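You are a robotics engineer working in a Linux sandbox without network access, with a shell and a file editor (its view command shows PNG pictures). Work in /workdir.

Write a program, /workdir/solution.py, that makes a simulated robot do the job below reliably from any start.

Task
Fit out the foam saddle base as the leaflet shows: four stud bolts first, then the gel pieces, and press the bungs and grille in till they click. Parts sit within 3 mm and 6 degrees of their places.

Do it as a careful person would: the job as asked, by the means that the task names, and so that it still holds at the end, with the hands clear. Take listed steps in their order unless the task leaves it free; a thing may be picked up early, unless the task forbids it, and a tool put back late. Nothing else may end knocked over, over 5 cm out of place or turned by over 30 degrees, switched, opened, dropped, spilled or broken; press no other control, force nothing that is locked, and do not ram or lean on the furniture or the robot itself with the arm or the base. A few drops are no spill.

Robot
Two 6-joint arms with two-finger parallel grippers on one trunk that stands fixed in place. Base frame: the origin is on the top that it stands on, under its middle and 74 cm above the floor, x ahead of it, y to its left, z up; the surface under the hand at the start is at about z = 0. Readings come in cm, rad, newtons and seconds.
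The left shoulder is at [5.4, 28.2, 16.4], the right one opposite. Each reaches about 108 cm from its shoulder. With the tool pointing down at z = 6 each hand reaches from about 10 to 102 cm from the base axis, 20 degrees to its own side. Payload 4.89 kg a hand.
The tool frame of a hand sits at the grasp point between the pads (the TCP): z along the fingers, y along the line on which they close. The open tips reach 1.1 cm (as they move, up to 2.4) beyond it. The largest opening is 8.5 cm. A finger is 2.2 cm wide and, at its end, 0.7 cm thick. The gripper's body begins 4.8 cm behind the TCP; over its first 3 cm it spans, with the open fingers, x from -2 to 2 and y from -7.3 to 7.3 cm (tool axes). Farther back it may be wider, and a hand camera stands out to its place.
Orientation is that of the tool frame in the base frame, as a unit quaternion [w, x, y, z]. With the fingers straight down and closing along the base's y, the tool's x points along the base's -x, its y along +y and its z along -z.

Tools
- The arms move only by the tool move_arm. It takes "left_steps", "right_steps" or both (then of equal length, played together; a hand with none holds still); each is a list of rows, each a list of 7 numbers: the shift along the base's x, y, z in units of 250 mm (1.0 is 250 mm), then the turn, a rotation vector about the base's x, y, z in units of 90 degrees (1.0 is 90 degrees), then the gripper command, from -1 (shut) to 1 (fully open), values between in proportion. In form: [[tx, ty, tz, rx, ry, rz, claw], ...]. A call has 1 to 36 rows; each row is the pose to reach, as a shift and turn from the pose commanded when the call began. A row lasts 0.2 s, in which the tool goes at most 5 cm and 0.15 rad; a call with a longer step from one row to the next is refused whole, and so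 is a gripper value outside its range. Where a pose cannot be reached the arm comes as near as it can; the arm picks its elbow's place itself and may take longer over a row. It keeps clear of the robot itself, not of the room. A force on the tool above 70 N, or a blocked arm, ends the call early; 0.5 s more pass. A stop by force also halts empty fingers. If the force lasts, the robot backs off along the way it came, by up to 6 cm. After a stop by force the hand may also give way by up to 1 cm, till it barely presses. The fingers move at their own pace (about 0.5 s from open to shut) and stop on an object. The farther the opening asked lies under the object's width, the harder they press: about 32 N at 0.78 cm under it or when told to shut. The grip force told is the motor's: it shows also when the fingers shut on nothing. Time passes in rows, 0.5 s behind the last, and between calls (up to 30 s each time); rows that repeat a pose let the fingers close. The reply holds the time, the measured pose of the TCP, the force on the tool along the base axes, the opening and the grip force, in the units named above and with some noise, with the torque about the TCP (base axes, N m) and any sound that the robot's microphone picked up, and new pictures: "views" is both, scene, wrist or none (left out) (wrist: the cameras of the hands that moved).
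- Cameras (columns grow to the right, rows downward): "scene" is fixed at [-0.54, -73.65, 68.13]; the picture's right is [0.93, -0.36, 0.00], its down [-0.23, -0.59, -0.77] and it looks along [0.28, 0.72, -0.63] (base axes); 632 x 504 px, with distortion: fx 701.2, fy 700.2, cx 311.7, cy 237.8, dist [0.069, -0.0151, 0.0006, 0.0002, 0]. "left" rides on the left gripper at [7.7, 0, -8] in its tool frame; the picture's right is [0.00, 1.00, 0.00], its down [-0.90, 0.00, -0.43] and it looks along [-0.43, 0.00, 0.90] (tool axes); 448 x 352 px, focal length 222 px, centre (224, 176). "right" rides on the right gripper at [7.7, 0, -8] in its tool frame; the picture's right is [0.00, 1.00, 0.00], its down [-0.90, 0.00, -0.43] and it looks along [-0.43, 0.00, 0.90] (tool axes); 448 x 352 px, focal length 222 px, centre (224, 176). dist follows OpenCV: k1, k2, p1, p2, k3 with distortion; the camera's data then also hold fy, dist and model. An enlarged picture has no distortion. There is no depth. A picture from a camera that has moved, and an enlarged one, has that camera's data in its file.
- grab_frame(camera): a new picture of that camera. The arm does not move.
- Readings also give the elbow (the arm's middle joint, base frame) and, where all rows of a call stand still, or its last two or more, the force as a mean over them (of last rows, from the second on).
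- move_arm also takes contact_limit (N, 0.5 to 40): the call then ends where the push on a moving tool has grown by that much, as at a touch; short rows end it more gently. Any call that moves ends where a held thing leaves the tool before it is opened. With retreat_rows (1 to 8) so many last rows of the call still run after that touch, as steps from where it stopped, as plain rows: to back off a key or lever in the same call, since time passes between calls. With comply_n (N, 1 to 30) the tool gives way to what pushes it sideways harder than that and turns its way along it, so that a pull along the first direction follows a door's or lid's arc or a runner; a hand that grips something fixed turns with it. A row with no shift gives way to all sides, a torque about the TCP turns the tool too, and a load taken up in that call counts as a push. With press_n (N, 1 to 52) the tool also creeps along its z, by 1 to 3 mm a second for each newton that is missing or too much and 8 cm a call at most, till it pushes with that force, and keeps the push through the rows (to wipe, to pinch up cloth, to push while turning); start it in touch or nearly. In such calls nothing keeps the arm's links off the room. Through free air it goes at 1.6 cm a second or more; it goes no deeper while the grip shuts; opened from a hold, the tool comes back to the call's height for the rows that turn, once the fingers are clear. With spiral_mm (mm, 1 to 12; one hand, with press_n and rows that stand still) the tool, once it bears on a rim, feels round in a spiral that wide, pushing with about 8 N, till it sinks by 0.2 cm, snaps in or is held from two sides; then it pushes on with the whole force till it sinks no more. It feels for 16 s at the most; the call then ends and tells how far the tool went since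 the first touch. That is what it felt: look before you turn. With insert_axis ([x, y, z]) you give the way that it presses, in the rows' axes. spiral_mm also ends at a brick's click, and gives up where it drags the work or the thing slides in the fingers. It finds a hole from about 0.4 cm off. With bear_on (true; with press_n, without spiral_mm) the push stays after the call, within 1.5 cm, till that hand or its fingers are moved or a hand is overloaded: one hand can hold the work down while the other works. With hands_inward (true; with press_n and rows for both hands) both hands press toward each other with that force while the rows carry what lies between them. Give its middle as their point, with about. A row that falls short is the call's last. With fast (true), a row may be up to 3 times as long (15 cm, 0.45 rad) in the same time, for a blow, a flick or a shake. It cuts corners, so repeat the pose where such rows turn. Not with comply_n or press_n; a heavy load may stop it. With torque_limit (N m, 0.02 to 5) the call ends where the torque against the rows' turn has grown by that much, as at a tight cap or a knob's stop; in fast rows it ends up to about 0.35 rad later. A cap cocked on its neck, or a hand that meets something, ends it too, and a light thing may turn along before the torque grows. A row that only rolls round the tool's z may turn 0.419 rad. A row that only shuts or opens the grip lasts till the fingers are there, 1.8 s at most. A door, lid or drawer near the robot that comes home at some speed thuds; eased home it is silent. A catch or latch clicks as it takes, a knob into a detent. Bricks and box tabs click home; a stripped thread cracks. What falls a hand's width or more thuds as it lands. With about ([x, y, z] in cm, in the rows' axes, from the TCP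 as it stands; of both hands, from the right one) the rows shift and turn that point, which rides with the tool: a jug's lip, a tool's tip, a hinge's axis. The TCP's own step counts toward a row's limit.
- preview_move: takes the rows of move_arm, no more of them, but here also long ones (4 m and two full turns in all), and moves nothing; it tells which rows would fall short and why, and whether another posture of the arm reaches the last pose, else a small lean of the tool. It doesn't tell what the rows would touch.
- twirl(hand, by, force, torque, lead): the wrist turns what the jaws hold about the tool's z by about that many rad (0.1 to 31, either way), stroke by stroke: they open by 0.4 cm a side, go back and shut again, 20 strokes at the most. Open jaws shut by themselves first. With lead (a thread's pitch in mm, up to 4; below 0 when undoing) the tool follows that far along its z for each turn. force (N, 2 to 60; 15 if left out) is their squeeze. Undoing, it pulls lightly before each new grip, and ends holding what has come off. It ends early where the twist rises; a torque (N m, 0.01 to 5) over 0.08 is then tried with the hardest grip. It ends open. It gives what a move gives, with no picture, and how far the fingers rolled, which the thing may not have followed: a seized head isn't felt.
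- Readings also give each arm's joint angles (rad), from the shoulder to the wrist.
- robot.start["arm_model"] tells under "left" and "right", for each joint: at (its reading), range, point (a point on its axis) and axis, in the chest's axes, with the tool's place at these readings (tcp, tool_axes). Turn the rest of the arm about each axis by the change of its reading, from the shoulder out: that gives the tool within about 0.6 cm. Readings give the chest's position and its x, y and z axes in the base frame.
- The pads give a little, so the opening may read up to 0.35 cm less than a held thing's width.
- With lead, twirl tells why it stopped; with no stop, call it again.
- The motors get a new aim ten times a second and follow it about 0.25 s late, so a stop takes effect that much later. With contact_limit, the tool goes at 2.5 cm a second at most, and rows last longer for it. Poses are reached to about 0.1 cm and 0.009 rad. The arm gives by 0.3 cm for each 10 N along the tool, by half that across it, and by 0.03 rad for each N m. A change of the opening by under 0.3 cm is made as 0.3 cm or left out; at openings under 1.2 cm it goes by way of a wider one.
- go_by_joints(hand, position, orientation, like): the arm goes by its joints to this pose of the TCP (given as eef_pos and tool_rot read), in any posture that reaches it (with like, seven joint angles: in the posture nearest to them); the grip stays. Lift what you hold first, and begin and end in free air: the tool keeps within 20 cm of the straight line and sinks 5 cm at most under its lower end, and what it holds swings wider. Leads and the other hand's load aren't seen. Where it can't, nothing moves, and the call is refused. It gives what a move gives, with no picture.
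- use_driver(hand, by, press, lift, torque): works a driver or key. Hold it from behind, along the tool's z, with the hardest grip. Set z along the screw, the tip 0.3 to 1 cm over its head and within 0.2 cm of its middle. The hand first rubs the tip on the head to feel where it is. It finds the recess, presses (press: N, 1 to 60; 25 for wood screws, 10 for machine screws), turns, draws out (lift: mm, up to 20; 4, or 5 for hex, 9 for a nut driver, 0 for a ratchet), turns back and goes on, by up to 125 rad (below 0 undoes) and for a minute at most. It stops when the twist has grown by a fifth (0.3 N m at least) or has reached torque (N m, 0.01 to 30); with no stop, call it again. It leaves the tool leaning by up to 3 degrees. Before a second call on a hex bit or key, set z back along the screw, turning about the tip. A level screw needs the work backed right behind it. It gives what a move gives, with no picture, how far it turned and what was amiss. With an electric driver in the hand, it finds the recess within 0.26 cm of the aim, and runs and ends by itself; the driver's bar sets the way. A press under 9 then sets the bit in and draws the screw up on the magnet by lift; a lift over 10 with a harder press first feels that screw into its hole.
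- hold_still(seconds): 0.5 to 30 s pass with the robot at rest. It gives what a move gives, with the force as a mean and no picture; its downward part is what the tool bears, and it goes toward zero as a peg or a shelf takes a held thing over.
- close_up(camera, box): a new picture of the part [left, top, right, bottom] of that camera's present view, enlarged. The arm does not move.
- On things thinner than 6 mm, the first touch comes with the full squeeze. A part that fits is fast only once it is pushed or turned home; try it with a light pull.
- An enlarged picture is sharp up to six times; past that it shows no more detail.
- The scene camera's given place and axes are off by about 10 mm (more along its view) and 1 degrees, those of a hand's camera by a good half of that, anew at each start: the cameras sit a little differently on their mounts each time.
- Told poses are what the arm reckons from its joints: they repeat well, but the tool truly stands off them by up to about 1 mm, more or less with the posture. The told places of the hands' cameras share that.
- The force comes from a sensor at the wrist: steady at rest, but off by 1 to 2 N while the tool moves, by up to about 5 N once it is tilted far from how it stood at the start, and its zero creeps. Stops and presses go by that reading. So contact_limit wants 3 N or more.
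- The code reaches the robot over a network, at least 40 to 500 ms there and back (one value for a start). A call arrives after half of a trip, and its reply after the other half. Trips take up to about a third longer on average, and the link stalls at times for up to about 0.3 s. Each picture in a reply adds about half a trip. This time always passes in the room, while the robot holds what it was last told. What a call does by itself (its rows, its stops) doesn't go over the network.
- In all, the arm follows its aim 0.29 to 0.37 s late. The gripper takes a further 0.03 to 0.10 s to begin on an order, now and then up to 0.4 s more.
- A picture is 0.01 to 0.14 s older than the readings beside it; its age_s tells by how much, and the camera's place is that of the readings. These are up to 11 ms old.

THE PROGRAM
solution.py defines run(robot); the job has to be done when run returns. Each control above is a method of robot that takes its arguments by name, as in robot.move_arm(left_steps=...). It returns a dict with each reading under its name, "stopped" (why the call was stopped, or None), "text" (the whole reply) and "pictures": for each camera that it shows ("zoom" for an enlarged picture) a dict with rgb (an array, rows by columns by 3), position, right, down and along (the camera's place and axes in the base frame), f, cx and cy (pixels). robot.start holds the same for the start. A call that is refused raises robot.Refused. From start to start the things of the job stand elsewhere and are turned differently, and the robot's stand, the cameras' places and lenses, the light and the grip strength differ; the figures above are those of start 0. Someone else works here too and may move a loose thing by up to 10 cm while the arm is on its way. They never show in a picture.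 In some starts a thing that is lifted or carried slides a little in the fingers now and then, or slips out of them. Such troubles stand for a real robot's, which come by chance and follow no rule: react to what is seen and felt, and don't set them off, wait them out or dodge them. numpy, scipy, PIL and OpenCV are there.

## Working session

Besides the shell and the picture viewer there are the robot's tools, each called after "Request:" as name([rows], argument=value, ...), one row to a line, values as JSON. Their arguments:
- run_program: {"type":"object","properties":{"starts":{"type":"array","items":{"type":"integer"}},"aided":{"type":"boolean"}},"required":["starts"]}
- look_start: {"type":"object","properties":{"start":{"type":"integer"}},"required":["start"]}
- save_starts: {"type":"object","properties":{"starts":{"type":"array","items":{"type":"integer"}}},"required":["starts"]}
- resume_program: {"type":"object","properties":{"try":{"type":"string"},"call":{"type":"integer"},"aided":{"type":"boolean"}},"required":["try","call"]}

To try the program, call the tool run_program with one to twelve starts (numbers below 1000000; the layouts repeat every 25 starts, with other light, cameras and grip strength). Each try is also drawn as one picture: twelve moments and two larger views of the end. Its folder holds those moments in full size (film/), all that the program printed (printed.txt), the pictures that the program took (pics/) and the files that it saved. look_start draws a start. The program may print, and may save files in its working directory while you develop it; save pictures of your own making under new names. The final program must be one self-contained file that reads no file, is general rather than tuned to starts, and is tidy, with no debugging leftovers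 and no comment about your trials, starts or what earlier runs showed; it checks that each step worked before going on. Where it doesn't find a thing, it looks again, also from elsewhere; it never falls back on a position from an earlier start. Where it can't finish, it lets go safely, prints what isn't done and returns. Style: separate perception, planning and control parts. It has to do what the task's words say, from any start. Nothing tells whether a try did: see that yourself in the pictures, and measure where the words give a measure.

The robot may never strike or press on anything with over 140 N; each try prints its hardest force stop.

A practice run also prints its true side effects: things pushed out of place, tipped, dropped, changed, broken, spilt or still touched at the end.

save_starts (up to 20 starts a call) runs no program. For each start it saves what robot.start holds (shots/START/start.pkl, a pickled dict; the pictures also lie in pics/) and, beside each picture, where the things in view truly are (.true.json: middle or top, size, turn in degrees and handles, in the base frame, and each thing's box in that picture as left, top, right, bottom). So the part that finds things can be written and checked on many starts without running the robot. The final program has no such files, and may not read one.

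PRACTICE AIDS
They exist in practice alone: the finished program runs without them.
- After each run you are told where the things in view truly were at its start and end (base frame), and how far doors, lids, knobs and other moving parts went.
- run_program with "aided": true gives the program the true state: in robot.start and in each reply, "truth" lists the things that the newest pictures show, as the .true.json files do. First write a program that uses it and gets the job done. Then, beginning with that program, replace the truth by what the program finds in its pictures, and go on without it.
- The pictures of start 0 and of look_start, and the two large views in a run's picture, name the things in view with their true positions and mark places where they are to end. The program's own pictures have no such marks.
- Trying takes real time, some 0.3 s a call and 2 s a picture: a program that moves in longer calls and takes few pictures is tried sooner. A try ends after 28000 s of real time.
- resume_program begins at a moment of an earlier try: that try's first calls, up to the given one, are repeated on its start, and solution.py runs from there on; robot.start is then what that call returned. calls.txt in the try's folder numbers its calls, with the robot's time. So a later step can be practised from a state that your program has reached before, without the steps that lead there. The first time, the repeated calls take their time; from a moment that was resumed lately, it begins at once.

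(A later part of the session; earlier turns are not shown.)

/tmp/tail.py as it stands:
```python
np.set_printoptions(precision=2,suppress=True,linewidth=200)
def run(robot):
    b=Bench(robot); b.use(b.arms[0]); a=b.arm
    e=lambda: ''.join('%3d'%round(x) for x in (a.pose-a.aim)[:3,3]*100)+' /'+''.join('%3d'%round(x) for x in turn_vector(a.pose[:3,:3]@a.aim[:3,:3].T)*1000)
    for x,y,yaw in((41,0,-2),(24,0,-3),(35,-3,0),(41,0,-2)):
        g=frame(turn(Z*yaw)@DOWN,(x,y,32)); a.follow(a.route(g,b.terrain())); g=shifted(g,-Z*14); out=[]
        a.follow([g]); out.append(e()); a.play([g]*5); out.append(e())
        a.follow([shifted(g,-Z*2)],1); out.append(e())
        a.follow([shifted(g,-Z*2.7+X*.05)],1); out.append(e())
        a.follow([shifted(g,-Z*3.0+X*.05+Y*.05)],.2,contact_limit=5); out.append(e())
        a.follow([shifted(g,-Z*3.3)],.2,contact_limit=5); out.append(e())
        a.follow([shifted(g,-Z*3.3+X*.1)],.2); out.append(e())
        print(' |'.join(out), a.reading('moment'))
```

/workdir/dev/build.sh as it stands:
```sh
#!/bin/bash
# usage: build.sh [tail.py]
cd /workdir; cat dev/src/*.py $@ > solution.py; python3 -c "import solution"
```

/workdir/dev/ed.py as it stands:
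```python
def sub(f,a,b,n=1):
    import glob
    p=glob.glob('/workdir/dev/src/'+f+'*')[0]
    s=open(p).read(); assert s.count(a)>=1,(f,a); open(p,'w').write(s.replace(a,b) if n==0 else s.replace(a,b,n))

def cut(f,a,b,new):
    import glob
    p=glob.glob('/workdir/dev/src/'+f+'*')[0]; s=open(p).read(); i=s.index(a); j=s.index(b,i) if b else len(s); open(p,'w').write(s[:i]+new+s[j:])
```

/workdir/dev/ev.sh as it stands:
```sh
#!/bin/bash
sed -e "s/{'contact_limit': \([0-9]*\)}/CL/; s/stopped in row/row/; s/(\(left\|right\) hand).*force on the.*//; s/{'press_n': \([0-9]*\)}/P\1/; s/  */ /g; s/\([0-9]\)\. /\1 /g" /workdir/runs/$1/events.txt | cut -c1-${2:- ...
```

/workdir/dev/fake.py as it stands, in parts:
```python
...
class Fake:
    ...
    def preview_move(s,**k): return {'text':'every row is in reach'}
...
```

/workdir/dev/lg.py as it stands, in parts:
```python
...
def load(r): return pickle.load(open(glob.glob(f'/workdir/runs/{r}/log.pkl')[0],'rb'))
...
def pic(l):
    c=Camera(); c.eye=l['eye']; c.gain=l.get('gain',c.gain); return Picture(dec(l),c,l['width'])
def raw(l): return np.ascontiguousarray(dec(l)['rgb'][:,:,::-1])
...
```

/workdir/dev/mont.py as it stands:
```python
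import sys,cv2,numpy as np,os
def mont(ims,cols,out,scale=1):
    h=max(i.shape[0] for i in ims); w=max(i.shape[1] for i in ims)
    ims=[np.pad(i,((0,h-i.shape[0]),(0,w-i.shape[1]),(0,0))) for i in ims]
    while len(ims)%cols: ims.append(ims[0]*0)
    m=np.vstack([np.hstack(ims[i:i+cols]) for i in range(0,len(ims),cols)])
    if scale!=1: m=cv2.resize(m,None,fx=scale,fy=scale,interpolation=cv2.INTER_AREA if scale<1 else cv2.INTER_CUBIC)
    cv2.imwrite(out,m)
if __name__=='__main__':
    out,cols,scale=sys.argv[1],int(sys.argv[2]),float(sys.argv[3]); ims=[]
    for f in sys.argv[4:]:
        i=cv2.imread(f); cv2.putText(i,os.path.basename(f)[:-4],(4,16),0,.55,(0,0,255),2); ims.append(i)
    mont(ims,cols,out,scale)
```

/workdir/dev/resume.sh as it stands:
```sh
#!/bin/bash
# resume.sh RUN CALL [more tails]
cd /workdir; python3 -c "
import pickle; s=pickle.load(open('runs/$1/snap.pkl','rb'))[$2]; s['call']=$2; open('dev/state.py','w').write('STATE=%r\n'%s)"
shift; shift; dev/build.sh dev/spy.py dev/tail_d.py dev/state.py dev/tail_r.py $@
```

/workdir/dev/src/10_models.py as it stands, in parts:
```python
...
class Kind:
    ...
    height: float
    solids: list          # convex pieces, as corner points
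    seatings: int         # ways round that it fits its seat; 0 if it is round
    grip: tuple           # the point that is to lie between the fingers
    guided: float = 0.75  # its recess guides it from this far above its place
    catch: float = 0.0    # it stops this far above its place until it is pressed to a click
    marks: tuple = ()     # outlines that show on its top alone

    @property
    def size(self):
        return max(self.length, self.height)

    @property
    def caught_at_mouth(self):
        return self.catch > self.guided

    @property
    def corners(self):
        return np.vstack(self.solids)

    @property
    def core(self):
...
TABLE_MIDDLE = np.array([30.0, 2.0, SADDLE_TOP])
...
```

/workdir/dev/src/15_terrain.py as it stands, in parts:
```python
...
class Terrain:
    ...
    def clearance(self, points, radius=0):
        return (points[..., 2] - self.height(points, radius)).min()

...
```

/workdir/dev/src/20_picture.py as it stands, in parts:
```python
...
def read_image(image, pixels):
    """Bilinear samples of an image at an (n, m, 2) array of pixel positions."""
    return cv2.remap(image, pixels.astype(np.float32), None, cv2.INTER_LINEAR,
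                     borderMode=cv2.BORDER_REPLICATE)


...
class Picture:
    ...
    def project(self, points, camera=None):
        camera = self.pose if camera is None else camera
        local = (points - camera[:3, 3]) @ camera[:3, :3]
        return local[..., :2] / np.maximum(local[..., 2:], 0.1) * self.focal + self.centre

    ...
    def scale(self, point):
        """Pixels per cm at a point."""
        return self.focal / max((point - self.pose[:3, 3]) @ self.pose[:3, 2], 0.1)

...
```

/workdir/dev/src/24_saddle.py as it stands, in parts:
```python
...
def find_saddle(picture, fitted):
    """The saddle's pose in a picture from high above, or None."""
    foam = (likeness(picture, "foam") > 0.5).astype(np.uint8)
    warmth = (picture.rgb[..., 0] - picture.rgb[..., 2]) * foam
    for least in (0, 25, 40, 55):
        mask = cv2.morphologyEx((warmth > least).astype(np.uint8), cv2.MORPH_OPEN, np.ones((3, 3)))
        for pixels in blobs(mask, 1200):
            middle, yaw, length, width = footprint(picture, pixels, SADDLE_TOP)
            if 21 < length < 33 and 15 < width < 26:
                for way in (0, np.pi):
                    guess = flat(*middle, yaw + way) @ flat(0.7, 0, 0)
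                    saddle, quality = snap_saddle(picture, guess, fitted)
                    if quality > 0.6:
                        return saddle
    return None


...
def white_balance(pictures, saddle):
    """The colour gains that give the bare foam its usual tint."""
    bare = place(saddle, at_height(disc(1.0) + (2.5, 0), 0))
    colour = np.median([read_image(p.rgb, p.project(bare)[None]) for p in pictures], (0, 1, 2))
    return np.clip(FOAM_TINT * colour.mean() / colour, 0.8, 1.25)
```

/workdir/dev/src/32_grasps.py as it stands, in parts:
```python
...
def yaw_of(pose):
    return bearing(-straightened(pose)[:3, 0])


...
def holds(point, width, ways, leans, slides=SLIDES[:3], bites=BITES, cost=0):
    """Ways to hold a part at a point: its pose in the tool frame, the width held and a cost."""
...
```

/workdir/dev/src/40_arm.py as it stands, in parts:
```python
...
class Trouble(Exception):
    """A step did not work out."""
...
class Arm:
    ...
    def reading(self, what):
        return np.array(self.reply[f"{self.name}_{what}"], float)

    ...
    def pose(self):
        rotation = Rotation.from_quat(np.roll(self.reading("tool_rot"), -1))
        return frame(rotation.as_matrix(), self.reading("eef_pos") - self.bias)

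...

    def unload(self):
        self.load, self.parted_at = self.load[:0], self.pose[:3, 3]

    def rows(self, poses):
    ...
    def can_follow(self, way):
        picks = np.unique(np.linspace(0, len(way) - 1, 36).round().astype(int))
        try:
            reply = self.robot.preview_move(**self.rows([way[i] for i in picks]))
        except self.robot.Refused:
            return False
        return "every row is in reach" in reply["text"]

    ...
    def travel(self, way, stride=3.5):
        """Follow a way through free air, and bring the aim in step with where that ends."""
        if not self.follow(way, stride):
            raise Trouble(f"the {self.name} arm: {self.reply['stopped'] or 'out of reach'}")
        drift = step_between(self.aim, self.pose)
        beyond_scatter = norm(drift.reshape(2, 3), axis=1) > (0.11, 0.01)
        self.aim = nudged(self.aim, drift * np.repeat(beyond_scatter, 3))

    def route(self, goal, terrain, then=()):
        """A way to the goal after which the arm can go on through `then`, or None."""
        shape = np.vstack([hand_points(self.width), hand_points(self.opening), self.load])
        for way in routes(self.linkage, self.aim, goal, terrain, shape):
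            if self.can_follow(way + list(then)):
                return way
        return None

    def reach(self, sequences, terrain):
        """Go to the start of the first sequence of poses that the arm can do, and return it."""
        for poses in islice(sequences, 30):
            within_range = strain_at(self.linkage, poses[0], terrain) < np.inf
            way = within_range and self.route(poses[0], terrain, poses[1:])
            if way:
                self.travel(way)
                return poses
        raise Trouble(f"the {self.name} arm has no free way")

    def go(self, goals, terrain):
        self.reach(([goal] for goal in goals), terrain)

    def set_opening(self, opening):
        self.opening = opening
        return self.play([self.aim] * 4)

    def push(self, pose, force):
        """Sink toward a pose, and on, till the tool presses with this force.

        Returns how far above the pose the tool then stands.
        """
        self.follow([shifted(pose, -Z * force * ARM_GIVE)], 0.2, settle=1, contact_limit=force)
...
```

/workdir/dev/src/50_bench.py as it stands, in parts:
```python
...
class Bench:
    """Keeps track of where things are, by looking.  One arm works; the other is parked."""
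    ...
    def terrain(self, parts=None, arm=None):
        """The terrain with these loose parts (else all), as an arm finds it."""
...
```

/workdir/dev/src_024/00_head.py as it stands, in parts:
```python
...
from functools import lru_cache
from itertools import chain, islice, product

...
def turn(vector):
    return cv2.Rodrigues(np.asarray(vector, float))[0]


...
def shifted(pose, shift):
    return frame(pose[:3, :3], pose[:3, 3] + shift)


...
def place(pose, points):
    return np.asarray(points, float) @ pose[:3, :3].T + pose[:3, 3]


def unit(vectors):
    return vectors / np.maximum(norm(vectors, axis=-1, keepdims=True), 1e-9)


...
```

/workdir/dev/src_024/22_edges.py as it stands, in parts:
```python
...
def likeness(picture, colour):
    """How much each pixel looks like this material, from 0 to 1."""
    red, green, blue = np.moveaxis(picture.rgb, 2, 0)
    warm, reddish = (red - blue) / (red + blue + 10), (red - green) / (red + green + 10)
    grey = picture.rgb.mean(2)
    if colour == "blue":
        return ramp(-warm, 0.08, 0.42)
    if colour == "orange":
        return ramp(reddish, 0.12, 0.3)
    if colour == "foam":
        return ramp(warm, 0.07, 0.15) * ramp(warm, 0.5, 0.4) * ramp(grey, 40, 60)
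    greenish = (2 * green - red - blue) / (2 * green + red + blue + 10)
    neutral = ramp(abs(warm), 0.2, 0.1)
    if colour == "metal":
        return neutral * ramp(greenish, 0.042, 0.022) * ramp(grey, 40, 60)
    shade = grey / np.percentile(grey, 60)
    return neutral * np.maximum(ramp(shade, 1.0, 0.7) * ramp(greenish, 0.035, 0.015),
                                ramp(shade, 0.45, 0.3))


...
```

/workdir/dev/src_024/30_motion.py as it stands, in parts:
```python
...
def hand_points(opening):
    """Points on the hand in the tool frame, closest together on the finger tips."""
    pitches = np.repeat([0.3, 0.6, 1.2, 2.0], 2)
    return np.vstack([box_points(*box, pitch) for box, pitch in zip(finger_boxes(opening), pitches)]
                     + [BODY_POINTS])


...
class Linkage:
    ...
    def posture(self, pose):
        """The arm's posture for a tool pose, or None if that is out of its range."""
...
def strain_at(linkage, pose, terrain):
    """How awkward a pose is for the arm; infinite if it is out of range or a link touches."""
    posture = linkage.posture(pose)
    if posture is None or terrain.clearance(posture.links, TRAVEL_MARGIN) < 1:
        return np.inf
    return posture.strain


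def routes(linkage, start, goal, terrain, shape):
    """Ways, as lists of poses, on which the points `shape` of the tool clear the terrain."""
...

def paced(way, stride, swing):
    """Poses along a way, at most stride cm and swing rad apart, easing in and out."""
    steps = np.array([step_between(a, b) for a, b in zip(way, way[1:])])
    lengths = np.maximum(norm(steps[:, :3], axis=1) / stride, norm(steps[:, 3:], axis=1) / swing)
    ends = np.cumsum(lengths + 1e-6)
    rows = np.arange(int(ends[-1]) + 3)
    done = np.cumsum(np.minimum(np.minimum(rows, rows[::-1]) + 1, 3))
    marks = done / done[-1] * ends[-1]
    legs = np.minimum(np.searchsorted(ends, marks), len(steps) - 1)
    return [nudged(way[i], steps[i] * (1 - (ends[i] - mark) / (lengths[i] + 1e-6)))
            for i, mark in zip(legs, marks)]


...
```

View /workdir/view/lost200.png

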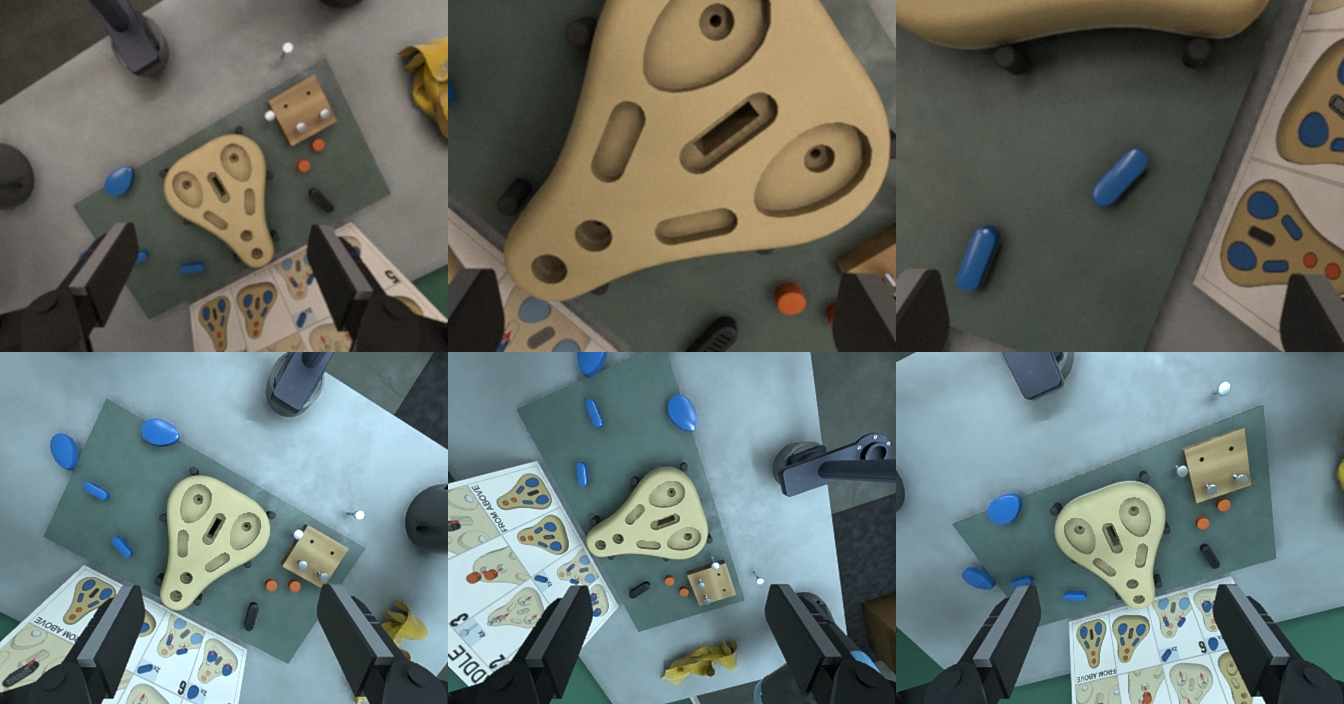

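```bash
cd /workdir/dev; cat > t17.py <<'E'
from lg import *
L=load('032_start200'); p=pic(L[12]); c=read_image(p.rgb,p.project(np.array([[[37.5,0,7.5]]])))[0,0]; print('foam',c,(c[0]-c[2])/(c[0]+c[2]+10))
G=[]
for f in sorted(glob.glob('/workdir/runs/0[23][1-4]*/log.pkl')):
    L=pickle.load(open(f,'rb'))
    for h in ('left','right'):
        E=[e for e in L if e['hand']==h]
        if E: G.append(E[-1]['gain'])
G=np.array(G); print(len(G),G.min(0),G.max(0),G.std(0))
L=load('032_start206')
for e in L[-3:]: t=pic(e).tool; print(t[:3,3],t[:3,2],np.degrees(yaw_of(t)))
E
python3 t17.py; sed -n 236,264p ../runs/032_start206/calls.txt | tr '\n' ';'
cat > tail_e.py <<'E'
def _run(robot):
    b=Bench(robot); a=b.arm; print(a.reading('joint angles'),a.pose[:3,3],a.reading('elbow')); p=a.linkage.posture(a.pose); print(p and (p.heading,p.roll,p.strain))
    print([j for j in robot.start['arm_model']['left']['range']] if 'arm_model' in robot.start else '')
    for d in (Z*0,Z,Z*5,-Z*3,X*3,-X*3,Y*5,-Y*3):
        print(d,robot.preview_move(**a.rows([shifted(a.aim,d)]))['text'][:330])
    w=next(routes(a.linkage,a.aim,a.linkage.parked,b.terrain(),hand_points(8.5)))
    print(robot.preview_move(**a.rows(w[:30]))['text'][:900]); print([x[:3,3] for x in w[:4]])
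E
cd ..; dev/resume.sh 032_start206 261 dev/tail_e.py
```

```text
foam [192.25  204.375 166.165] 0.07080367
65 [0.911 0.987 0.909] [1.062 1.033 1.125] [0.031 0.009 0.042]
[ 21.429 -21.253   6.787] [ 0.001 -0.001 -1.   ] 11.350780192579762
[ 16.68  -19.151  25.227] [-0.058  0.018 -0.998] -19.88326841616032
[ 23.127 -24.46   25.642] [-0.154  0.407 -0.9  ] -69.9612811820576
236 402.9 s close_up;237 403.2 s preview_move;238 403.4 s preview_move;239 403.6 s preview_move;240 403.8 s preview_move;241 404.0 s preview_move;242 404.1 s preview_move;243 404.3 s preview_move;244 404.6 s preview_move;245 404.8 s preview_move;246 404.9 s preview_move;247 405.1 s preview_move;248 405.3 s preview_move;249 405.4 s preview_move;250 405.6 s preview_move;251 405.8 s preview_move;252 406.0 s preview_move;253 406.2 s preview_move;254 406.4 s preview_move;255 406.6 s preview_move;256 406.9 s preview_move;257 407.0 s preview_move;258 407.2 s preview_move;259 407.4 s preview_move;260 407.6 s preview_move;261 407.8 s preview_move;262 409.5 s preview_move;263 409.7 s preview_move;264 409.9 s preview_move;
```

Request:
resume_program(try="032_start206", call=261, aided=true)

```text
start 206: the program crashed; ended at 411 s after 11 calls; force stops 0; side effects: none; picture: runs/033_start206/film.png
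truly, at the start (base frame, cm): stud bolt middle [23.8, 10.0, 3.6], turned -3.0 degrees; stud bolt middle [24.0, 19.0, 3.6], turned -90.0 degrees; stud bolt middle [29.0, 14.0, 3.6], turned -90.0 degrees; stud bolt middle [29.0, 19.0, 3.6], turned -90.0 degrees; large gel pad middle [22.0, -21.3, 2.0], turned -78.0 degrees; large gel pad middle [22.7, -31.7, 2.0], turned -157.0 degrees; slim gel strip middle [44.2, -24.3, 2.0], turned 163.0 degrees; slim gel strip middle [37.0, -27.0, 2.0], turned -102.0 degrees; orange bung middle [36.5, 12.0, 2.0], turned -90.0 degrees; orange bung middle [39.7, 22.1, 2.0], turned -22.0 degrees; vent grille middle [45.0, 12.0, 2.0], turned -75.0 degrees; gel leaflet middle [63.2, -6.6, 13.3], turned -90.0 degrees; foam saddle base middle [36.2, -5.0, 5.2], turned -90.0 degrees; gel work board middle [35.5, -5.0, 2.3], turned -90.0 degrees; yellow cloth middle [37.6, 43.2, 1.8], its own corners [[26.0, 39.4, 0.1], [35.1, 42.7, 0.1], [49.4, 52.6, 0.1], [38.7, 38.6, 5.5]], 21% lying open
truly, at the end (base frame, cm): stud bolt middle [41.9, -4.9, 4.0], turned 63.0 degrees; stud bolt middle [27.7, -10.2, 4.0], turned -124.0 degrees; stud bolt middle [46.0, -4.9, 4.0], turned -37.0 degrees; large gel pad middle [31.8, -19.7, 2.0], turned -81.0 degrees; large gel pad middle [28.6, 0.2, 7.3], turned -90.0 degrees; slim gel strip middle [44.2, -24.3, 2.0], turned 163.0 degrees; slim gel strip middle [37.0, -27.0, 2.0], turned -102.0 degrees; orange bung middle [36.5, 12.0, 2.0], turned -90.0 degrees; orange bung middle [39.7, 22.1, 2.0], turned -22.0 degrees; vent grille middle [45.0, 12.0, 2.0], turned -75.0 degrees; foam saddle base middle [36.2, -5.0, 5.2], turned -90.0 degrees; gel work board middle [35.5, -5.0, 2.3], turned -90.0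 degrees
[ 1.13  0.79  0.    0.64  0.98  1.6  -0.08] [ 23.13 -24.45  25.67] [18.11 14.31 46.21]
(np.float64(-1.1339096957295052), np.float64(-0.07940961499546456), np.float64(0.6877146916637713))
[[-2.96706, 2.96706], [-1.65806, 1.95477], [0.0, 0.0], [0.03491, 2.86234], [-1.15192, 4.76475], [-2.96706, 2.96706], [-3.05433, 3.05433]]
[0. 0. 0.] every row is in reach
[0. 0. 1.] left hand would fall short: row 1 (row 1: the arm would meet the other arm; short by 0.8 cm and 0.0 rad; no clear posture reaches the last pose from here; it does with the tool turned by [-0.244, -0.087, 0.0] rad about the base axes)
[0. 0. 5.] left hand would fall short: row 1 (row 1: the arm would meet the other arm; short by 4.7 cm and 0.0 rad; no clear posture reaches the last pose from here; it does with the tool turned by [-0.244, -0.087, 0.0] rad about the base axes)
[-0. -0. -3.] every row is in reach
[3. 0. 0.] every row is in reach
[-3. -0. -0.] left hand would fall short: row 1 (row 1: the arm would meet the other arm; short by 2.6 cm and 0.0 rad; no clear posture reaches the last pose from here; it does with the tool turned by [-0.087, 0.227, 0.105] rad about the base axes)
[0. 5. 0.] every row is in reach
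[-0. -3. -0.] left hand would fall short: row 1 (row 1: the arm would meet the other arm; short by 2.9 cm and 0.0 rad; no clear posture reaches the last pose from here; it does with the tool turned by [-0.244, -0.087, 0.0] rad about the base axes)
t 409 cpu 0 pics 0 previews [0, 0]
Traceback (most recent call last):
  File "solution.py", line 2132, in run
    try: _run(SPY)
         ~~~~^^^^^
  File "solution.py", line 2155, in _run
    w=next(routes(a.linkage,a.aim,a.linkage.parked,b.terrain(),hand_points(8.5)))
StopIteration
```

```bash
cd /workdir/dev; cat > e1.py <<'E'
from ed import sub,cut
cut('24','    foam = (likeness(picture','        mask = cv2.morph','''    red, _, blue = np.moveaxis(picture.rgb, 2, 0)
    warmth = red - blue * np.median(red / (blue + 1))   # whatever the camera's colour cast
    for least in (30, 45, 20, 60, 12):
''')
cut('20','    if colour == "foam":','    greenish =','')
sub('00','chain, islice, product','chain, islice, product, tee')
sub('30','def paced(','''def sidesteps(linkage, start, terrain, shape):
    """Poses a short, straight and free move away, those toward the table's middle first."""
    inward = unit((TABLE_MIDDLE - start[:3, 3]) * (1, 1, 0))
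    for swerve, rise in product((0, 0.8, -0.8, 1.6, -1.6, np.pi), (6, 0)):
        step = turn(Z * swerve) @ inward * 8 + Z * rise
        swept = place(start, shape) + np.linspace(0.1, 1, 19)[:, None, None] * step
        goal = shifted(start, step)
        if terrain.clearance(swept, 0.2) > 0 and strain_at(linkage, goal, terrain) < np.inf:
            yield goal


def paced(''')
cut('40','    def route(self','    def go(self','''    def route(self, goal, terrain, then=()):
        """A way to the goal after which the arm can go on through `then`, or None."""
        for way in routes(self.linkage, self.aim, goal, terrain, self.shape):
            if self.can_follow(way + list(then)):
                return way
        return None

    def leave_corner(self, terrain):
        """Step aside if no route leads away from here.  Tells whether the arm did."""
        if not self.route(self.linkage.parked, terrain):
            for goal in sidesteps(self.linkage, self.aim, terrain, self.shape):
                if self.can_follow([goal]):
                    self.travel([goal], 1.5)
                    return True
        return False

    def reach(self, sequences, terrain):
        """Go to the start of the first sequence of poses that the arm can do, and return it."""
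        for options in tee(islice(sequences, 30), 3):
            for poses in options:
                within_range = strain_at(self.linkage, poses[0], terrain) < np.inf
                way = within_range and self.route(poses[0], terrain, poses[1:])
                if way:
                    self.travel(way)
                    return poses
            if not self.leave_corner(terrain):
                break
        raise Trouble(f"the {self.name} arm has no free way")

''')
sub('40','''    def unload(self):''','''    @property
    def shape(self):
        """Points on the hand, as it is and as it will open, and on what it holds."""
        return np.vstack([hand_points(self.width), hand_points(self.opening), self.load])

    def unload(self):''')
E
python3 e1.py; ./build.sh; cat > t17.py <<'E'
from lg import *
n=0; bad=[]; t0=time.time(); W=[]
for f in sorted(glob.glob('/workdir/runs/0[23][1-4]*/log.pkl')):
    L=pickle.load(open(f,'rb'))
    if len(L)<14: continue
    for h in ('left','right'):
        E=[e for e in L if e['hand']==h]
        if not E or E[0]['tag']!='view': continue
        for g in ((1,1,1),(.88,1,1.12),(1.12,1,.88)):
            e=dict(E[0],gain=np.array(g,float)); p=pic(e); s=find_saddle(p,()); n+=1
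            if s is None: bad.append((f[14:26],h,g))
            elif g==(1,1,1):
                gain=white_balance([p],s); c=np.median(read_image(p.rgb,p.project(place(s,[(-20,y,-7.5) for y in range(-25,25)]))[None])[0],0); d=c*gain
                W.append([(d[0]-d[2])/(d[0]+d[2]+10),(2*d[1]-d[0]-d[2])/(d.sum()+d[1]+10),c.mean(),*gain])
                if '200' in f: print(h,np.array(W[-1]))
print(n,bad,time.time()-t0); W=np.array(W); print(np.percentile(W,[0,5,50,95,100],axis=0))
E
python3 t17.py
```

```text
left [  0.002   0.01  131.503   0.965   1.013   1.04 ]
right [  0.012   0.011 180.941   1.147   0.966   0.871]
192 [] 32.89444446563721
[[ -0.056  -0.018 117.419   0.916   0.966   0.871]
 [ -0.024  -0.001 123.504   0.961   0.992   0.917]
 [  0.002   0.007 148.733   1.004   1.007   0.987]
 [  0.019   0.014 182.28    1.056   1.021   1.045]
 [  0.03    0.02  202.93    1.147   1.036   1.109]]Traceback (most recent call last):
  File "/workdir/dev/e1.py", line 6, in <module>
    cut('20','    if colour == "foam":','    greenish =','')
    ~~~^^^^^^^^^^^^^^^^^^^^^^^^^^^^^^^^^^^^^^^^^^^^^^^^^^^^^
  File "/workdir/dev/ed.py", line 8, in cut
    p=glob.glob('/workdir/dev/src/'+f+'*')[0]; s=open(p).read(); i=s.index(a); j=s.index(b,i) if b else len(s); open(p,'w').write(s[:i]+new+s[j:])
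                                                                   ~~~~~~~^^^
ValueError: substring not found
```

```bash
cd /workdir/dev; ./ev.sh 032_start208 230 | sed -n '1,/== left large/p' | cut -c1-230; ./ev.sh 032_start203 130 | sed -n '/== vent/,$p' | head -12
```

```text
 126.5 23 stock [('bolt', 29, 19, 4, 0, 0.61), ('bolt', 29, 24, 4, 0, 0.6), ('bolt', 21, 22, 4, 0, 0.59), ('bolt', 15, 24, 2, 0, 0.59), (' pad', 16, -11, 1, 3, 0.69), (' pad', 21, -28, 2, 2, 0.68), ('trip', 46, -19, 2, 172, 0.81),
 126.5 23 == right stud bolt
 126.5 23 -- call 96
 155.8 25 examine right [28.9 18.9 3.5] tilt 0 q0.61 err[-0.06 -0.05 -0.14] tilt0
 164.6 26 pick w1.76 lean0 cost0.00 
 170.7 27 held q0.67 [-0.03 -0.02 -0 ] [0.3 0.3 0 ] err[-0.01 -0.07 -0.08] tilt0
 187.7 29 seated True err[-0.1 -0.1 -0.05] tilt0
 187.7 29 == left stud bolt
 187.7 29 -- call 120
 196.8 31 examine right [21 22.3 3.5] tilt 0 q0.62 err[-0.1 -0.09 -0.05] tilt0
 205.5 32 pick w1.80 lean0 cost0.00 
 207.3 32 !! play the part slipped out of the fingers
 217.9 35 stock [('bolt', 15, 24, 2, 0, 0.64), ('bolt', 29, 24, 4, 0, 0.51), ('bolt', 15, 24, 2, 175, 0.34)]
 217.9 35 -- call 141
 242.5 37 examine right [28.9 24 3.4] tilt 0 q0.61 err[-0.07 -0.03 -0.17] tilt0
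 251.8 38 pick w1.80 lean0 cost0.00 
 259.0 39 held q0.71 [-0.03 -0.01 -0.01] [-1.5 0.4 -0.1] err[-0.05 -0.12 -0.06] tilt2
 275.8 41 seated True err[-0.1 -0.08 -0.04] tilt0
 275.8 41 == front nose stud bolt
 275.8 41 -- call 165
 288.8 43 examine right [14.8 24.5 2.2] tilt 0 q0.69 err[-0.07 -0.03 -0.17] tilt0
 298.9 44 pick w1.80 lean0 cost0.00 
 306.0 45 held q0.87 [-0.08 -0.02 -0.01] [ 0.2 0.2 -0.1] err[-0.17 0.11 -0.15] tilt0
 321.8 47 seated True err[-0.09 -0.19 -0.05] tilt0
 321.8 47 == rear nose stud bolt
 321.8 47 -- call 189
 324.5 48 seated False err[-4.28 -0.2 -0.06] tilt0
 327.4 49 seated False err[-4.26 -0.19 -0.05] tilt0
 333.0 50 seated False err[-4.32 -0.15 -0.05] tilt0
 400.5 64 stock [('bolt', 16, -10, 2, 0, 0.33), (' pad', 21, -28, 2, 9, 0.74), (' pad', 16, -11, 1, 0, 0.71), ('trip', 46, -19, 2, 4, 0.76), ('trip', 38, -25, 2, 0, 0.75), ('bung', 42, 27, 2, 2, 0.79), ('bung', 36, 17, 2, 1, 0.77)
 400.5 64 -- call 244
 447.7 68 !! examine no stud bolt shows where one was seen
 462.9 71 stock [('bolt', 19, -6, 0, 77, 0.24), (' pad', 16, -11, 1, 13, 0.7)]
 462.9 71 -- call 265
 489.0 73 !! examine no stud bolt shows where one was seen
 502.3 76 stock [('bolt', 8, -5, 2, 175, 0.23), (' pad', 16, -11, 1, 12, 0.74)]
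 502.3 76 -- call 280
 536.0 78 !! examine no stud bolt shows where one was seen
 605.2 92 stock [('bolt', 16, -10, 2, 0, 0.33), (' pad', 16, -11, 1, 0, 0.74), (' pad', 21, -28, 2, 1, 0.7), ('trip', 46, -19, 2, 4, 0.77), ('trip', 38, -25, 2, 1, 0.76), ('bung', 42, 27, 2, 2, 0.82), ('bung', 36, 17, 2, 1, 0.76),
 605.2 92 -- call 332
 653.9 96 !! examine no stud bolt shows where one was seen
 670.2 99 stock [('bolt', 19, -16, 0, 84, 0.27), (' pad', 16, -11, 1, 10, 0.66)]
 670.2 99 -- call 353
 731.0 103 !! examine no stud bolt shows where one was seen
 745.8 106 stock [('bolt', 19, -6, 2, 80, 0.24), (' pad', 16, -11, 1, 9, 0.76), (' pad', 21, -28, 2, 1, 0.73)]
 745.8 106 -- call 379
 775.9 108 !! examine no stud bolt shows where one was seen
 789.5 111 stock [('bolt', 17, -15, 1, 69, 0.24), (' pad', 16, -11, 1, 13, 0.73)]
 789.5 111 -- call 394
 827.4 113 !! examine no stud bolt shows where one was seen
 897.6 127 stock [('bolt', 21, 32, 1, 101, 0.36), (' pad', 21, -28, 2, 2, 0.75), (' pad', 16, -11, 1, 11, 0.65), ('trip', 38, -25, 2, 2, 0.74), ('trip', 46, -19, 2, 5, 0.66), ('bung', 36, 17, 2, 2, 0.82), ('bung', 42, 27, 2, 2, 0.
 897.6 127 -- call 446
 964.1 131 examine left [21.1 31.8 1.4] tilt 101 q0.27 err[-0.03 0.08 0.05] tilt101
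 983.5 132 pick w1.80 lean56 cost3.60 
 993.6 133 held q0.59 [-0.02 -0.02 0.02] [-0.5 0.4 0.4] err[-0.1 0.08 0.1 ] tilt44
1010.2 135 seated True err[ 0.08 0.05 -0.05] tilt0
1010.2 135 == left large gel pad
 655.4 85 == vent grille
 655.4 85 -- call 379
 662.9 87 examine right [43.4 16.9 2 ] tilt 0 q1.10 err[-0.07 -0.11 -0.02] tilt0
 665.9 88 !! pick the part is no longer where it was
 678.5 91 stock [('ille', 43, 9, 2, 0, 0.98)]
 678.5 91 -- call 397
 685.0 93 examine right [43.4 8.7 2 ] tilt 0 q1.02 err[-0.12 -0.15 0.01] tilt0
 693.4 94 pick w2.07 lean12 cost1.57 
 696.0 94 !! insert the right hand cannot get at the seat
 696.0 95 held q0.91 [-0.03 0.03 0.03] [0.4 0.1 0.4] err[-0.03 -0.05 0.01] tilt0
 710.1 95 set down [ 39.8 -19.2 2 ] 1
 720.9 98 stock [('ille', 40, -19, 3, 27, 0.57)]
```

```bash
cd /workdir/dev; python3 - <<'E'
s=open('e1.py').read(); i=s.index("cut('24'"); j=s.index("cut('20'"); open('e1.py','w').write(s[:i]+s[j:].replace("cut('20'","cut('22'"))
E
python3 e1.py; ./build.sh; cat > t16.py <<'E'
from lg import *
L=load('032_start208'); c=np.array([21.1,31.7,1.35]); ims=[]
for i in [33,34,35,*range(51,65),*range(79,93),*range(114,132)]:
    p=pic(L[i]); u=p.project(c)
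    if (u>0).all() and (u<p.size).all():
        k=110/(4*p.scale(c)); im=cv2.warpAffine(raw(L[i]),np.array([[k,0,110-k*u[0]],[0,k,110-k*u[1]]]),(220,220),flags=cv2.INTER_CUBIC); cv2.putText(im,str(i),(3,14),0,.5,(0,255,255)); ims.append(im)
while len(ims)%6: ims.append(ims[0]*0)
cv2.imwrite('/workdir/view/bolt208.png',np.vstack([np.hstack(ims[i:i+6]) for i in range(0,len(ims),6)]))
print([t for t in L[35]['truth'] if 'bolt' in t['name']])
E
python3 t16.py
```

```text
[{'name': 'stud bolt', 'centre': [21.1, 31.7, 1.3], 'size': [1.8, 1.8, 4.7], 'yaw': 119.0, 'tilt': 101, 'foot_top_z': [-0.4, 3.0]}, {'name': 'stud bolt', 'centre': [14.9, 24.5, 2.4], 'size': [1.8, 1.8, 4.7], 'yaw': -135.0, 'tilt': 0, 'foot_top_z': [0.0, 4.7]}, {'name': 'stud bolt', 'centre': [27.7, -5.2, 4.0], 'size': [1.8, 1.8, 4.7], 'yaw': -122.0, 'tilt': 0, 'foot_top_z': [1.6, 6.3]}, {'name': 'stud bolt', 'centre': [29.0, 24.0, 3.6], 'size': [1.8, 1.8, 4.7], 'yaw': -90.0, 'tilt': 0, 'foot_top_z': [1.2, 5.9]}]
```

View /workdir/view/bolt208.png

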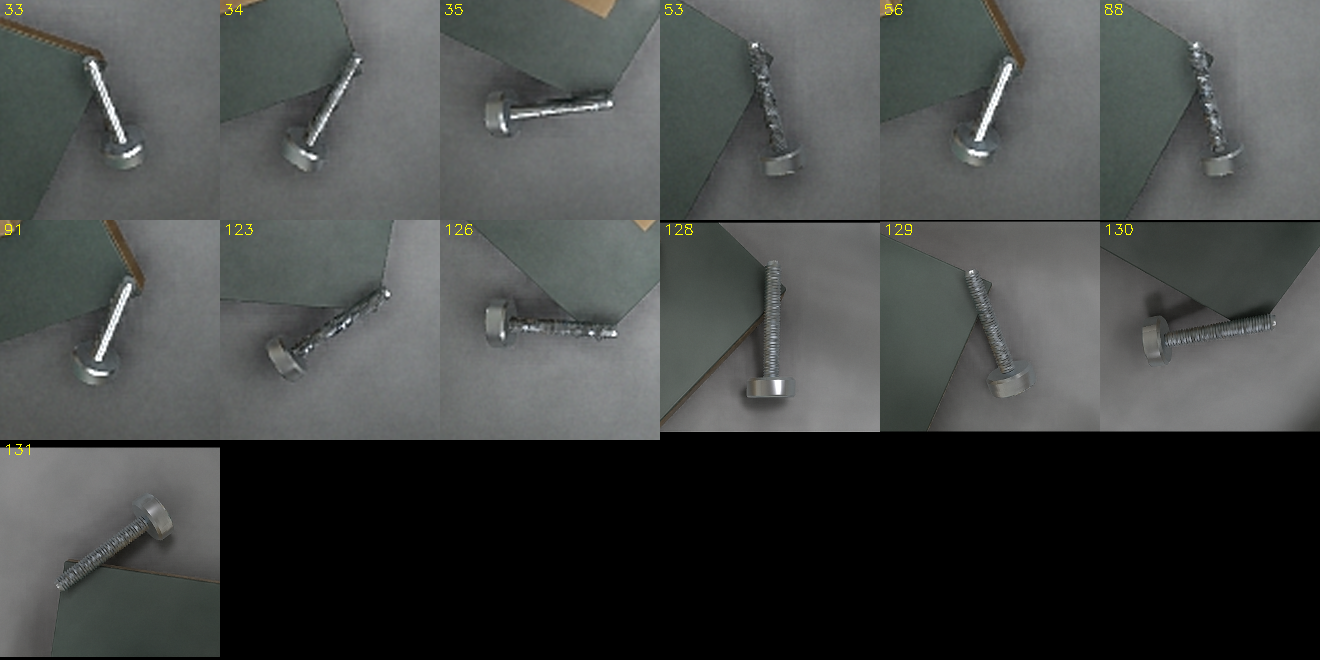

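```bash
cd /workdir; ls dev dev/src; wc -l dev/src/*
```

```text
dev:
build.sh
c1.py
cal.pkl
e1.py
ed.py
ev.sh
fake.py
fit1.py
fit2.py
fit3.py
geo.py
lg.py
lib0.py
mont.py
resume.sh
shape.py
spy.py
src
src_024
state.py
survey.py
t10.py
t11.py
t12.py
t13.py
t14.py
t15.py
t16.py
t17.py
t2.py
t3.py
t4.py
t5.py
t6.py
t7.py
t8.py
t9.py
t_cal.py
t_sv.py
tail_a.py
tail_b.py
tail_c.py
tail_d.py
tail_e.py
tail_f.py
tail_g.py
tail_m.py
tail_p.py
tail_r.py
tail_s.py
x1.npy

dev/src:
00_head.py
10_models.py
15_terrain.py
20_picture.py
22_edges.py
24_saddle.py
26_parts.py
28_checks.py
30_motion.py
32_grasps.py
40_arm.py
50_bench.py
52_job.py
  130 dev/src/00_head.py
  170 dev/src/10_models.py
  120 dev/src/15_terrain.py
   67 dev/src/20_picture.py
  108 dev/src/22_edges.py
  135 dev/src/24_saddle.py
  262 dev/src/26_parts.py
   90 dev/src/28_checks.py
  157 dev/src/30_motion.py
  190 dev/src/32_grasps.py
  178 dev/src/40_arm.py
  214 dev/src/50_bench.py
  264 dev/src/52_job.py
 2085 total
```

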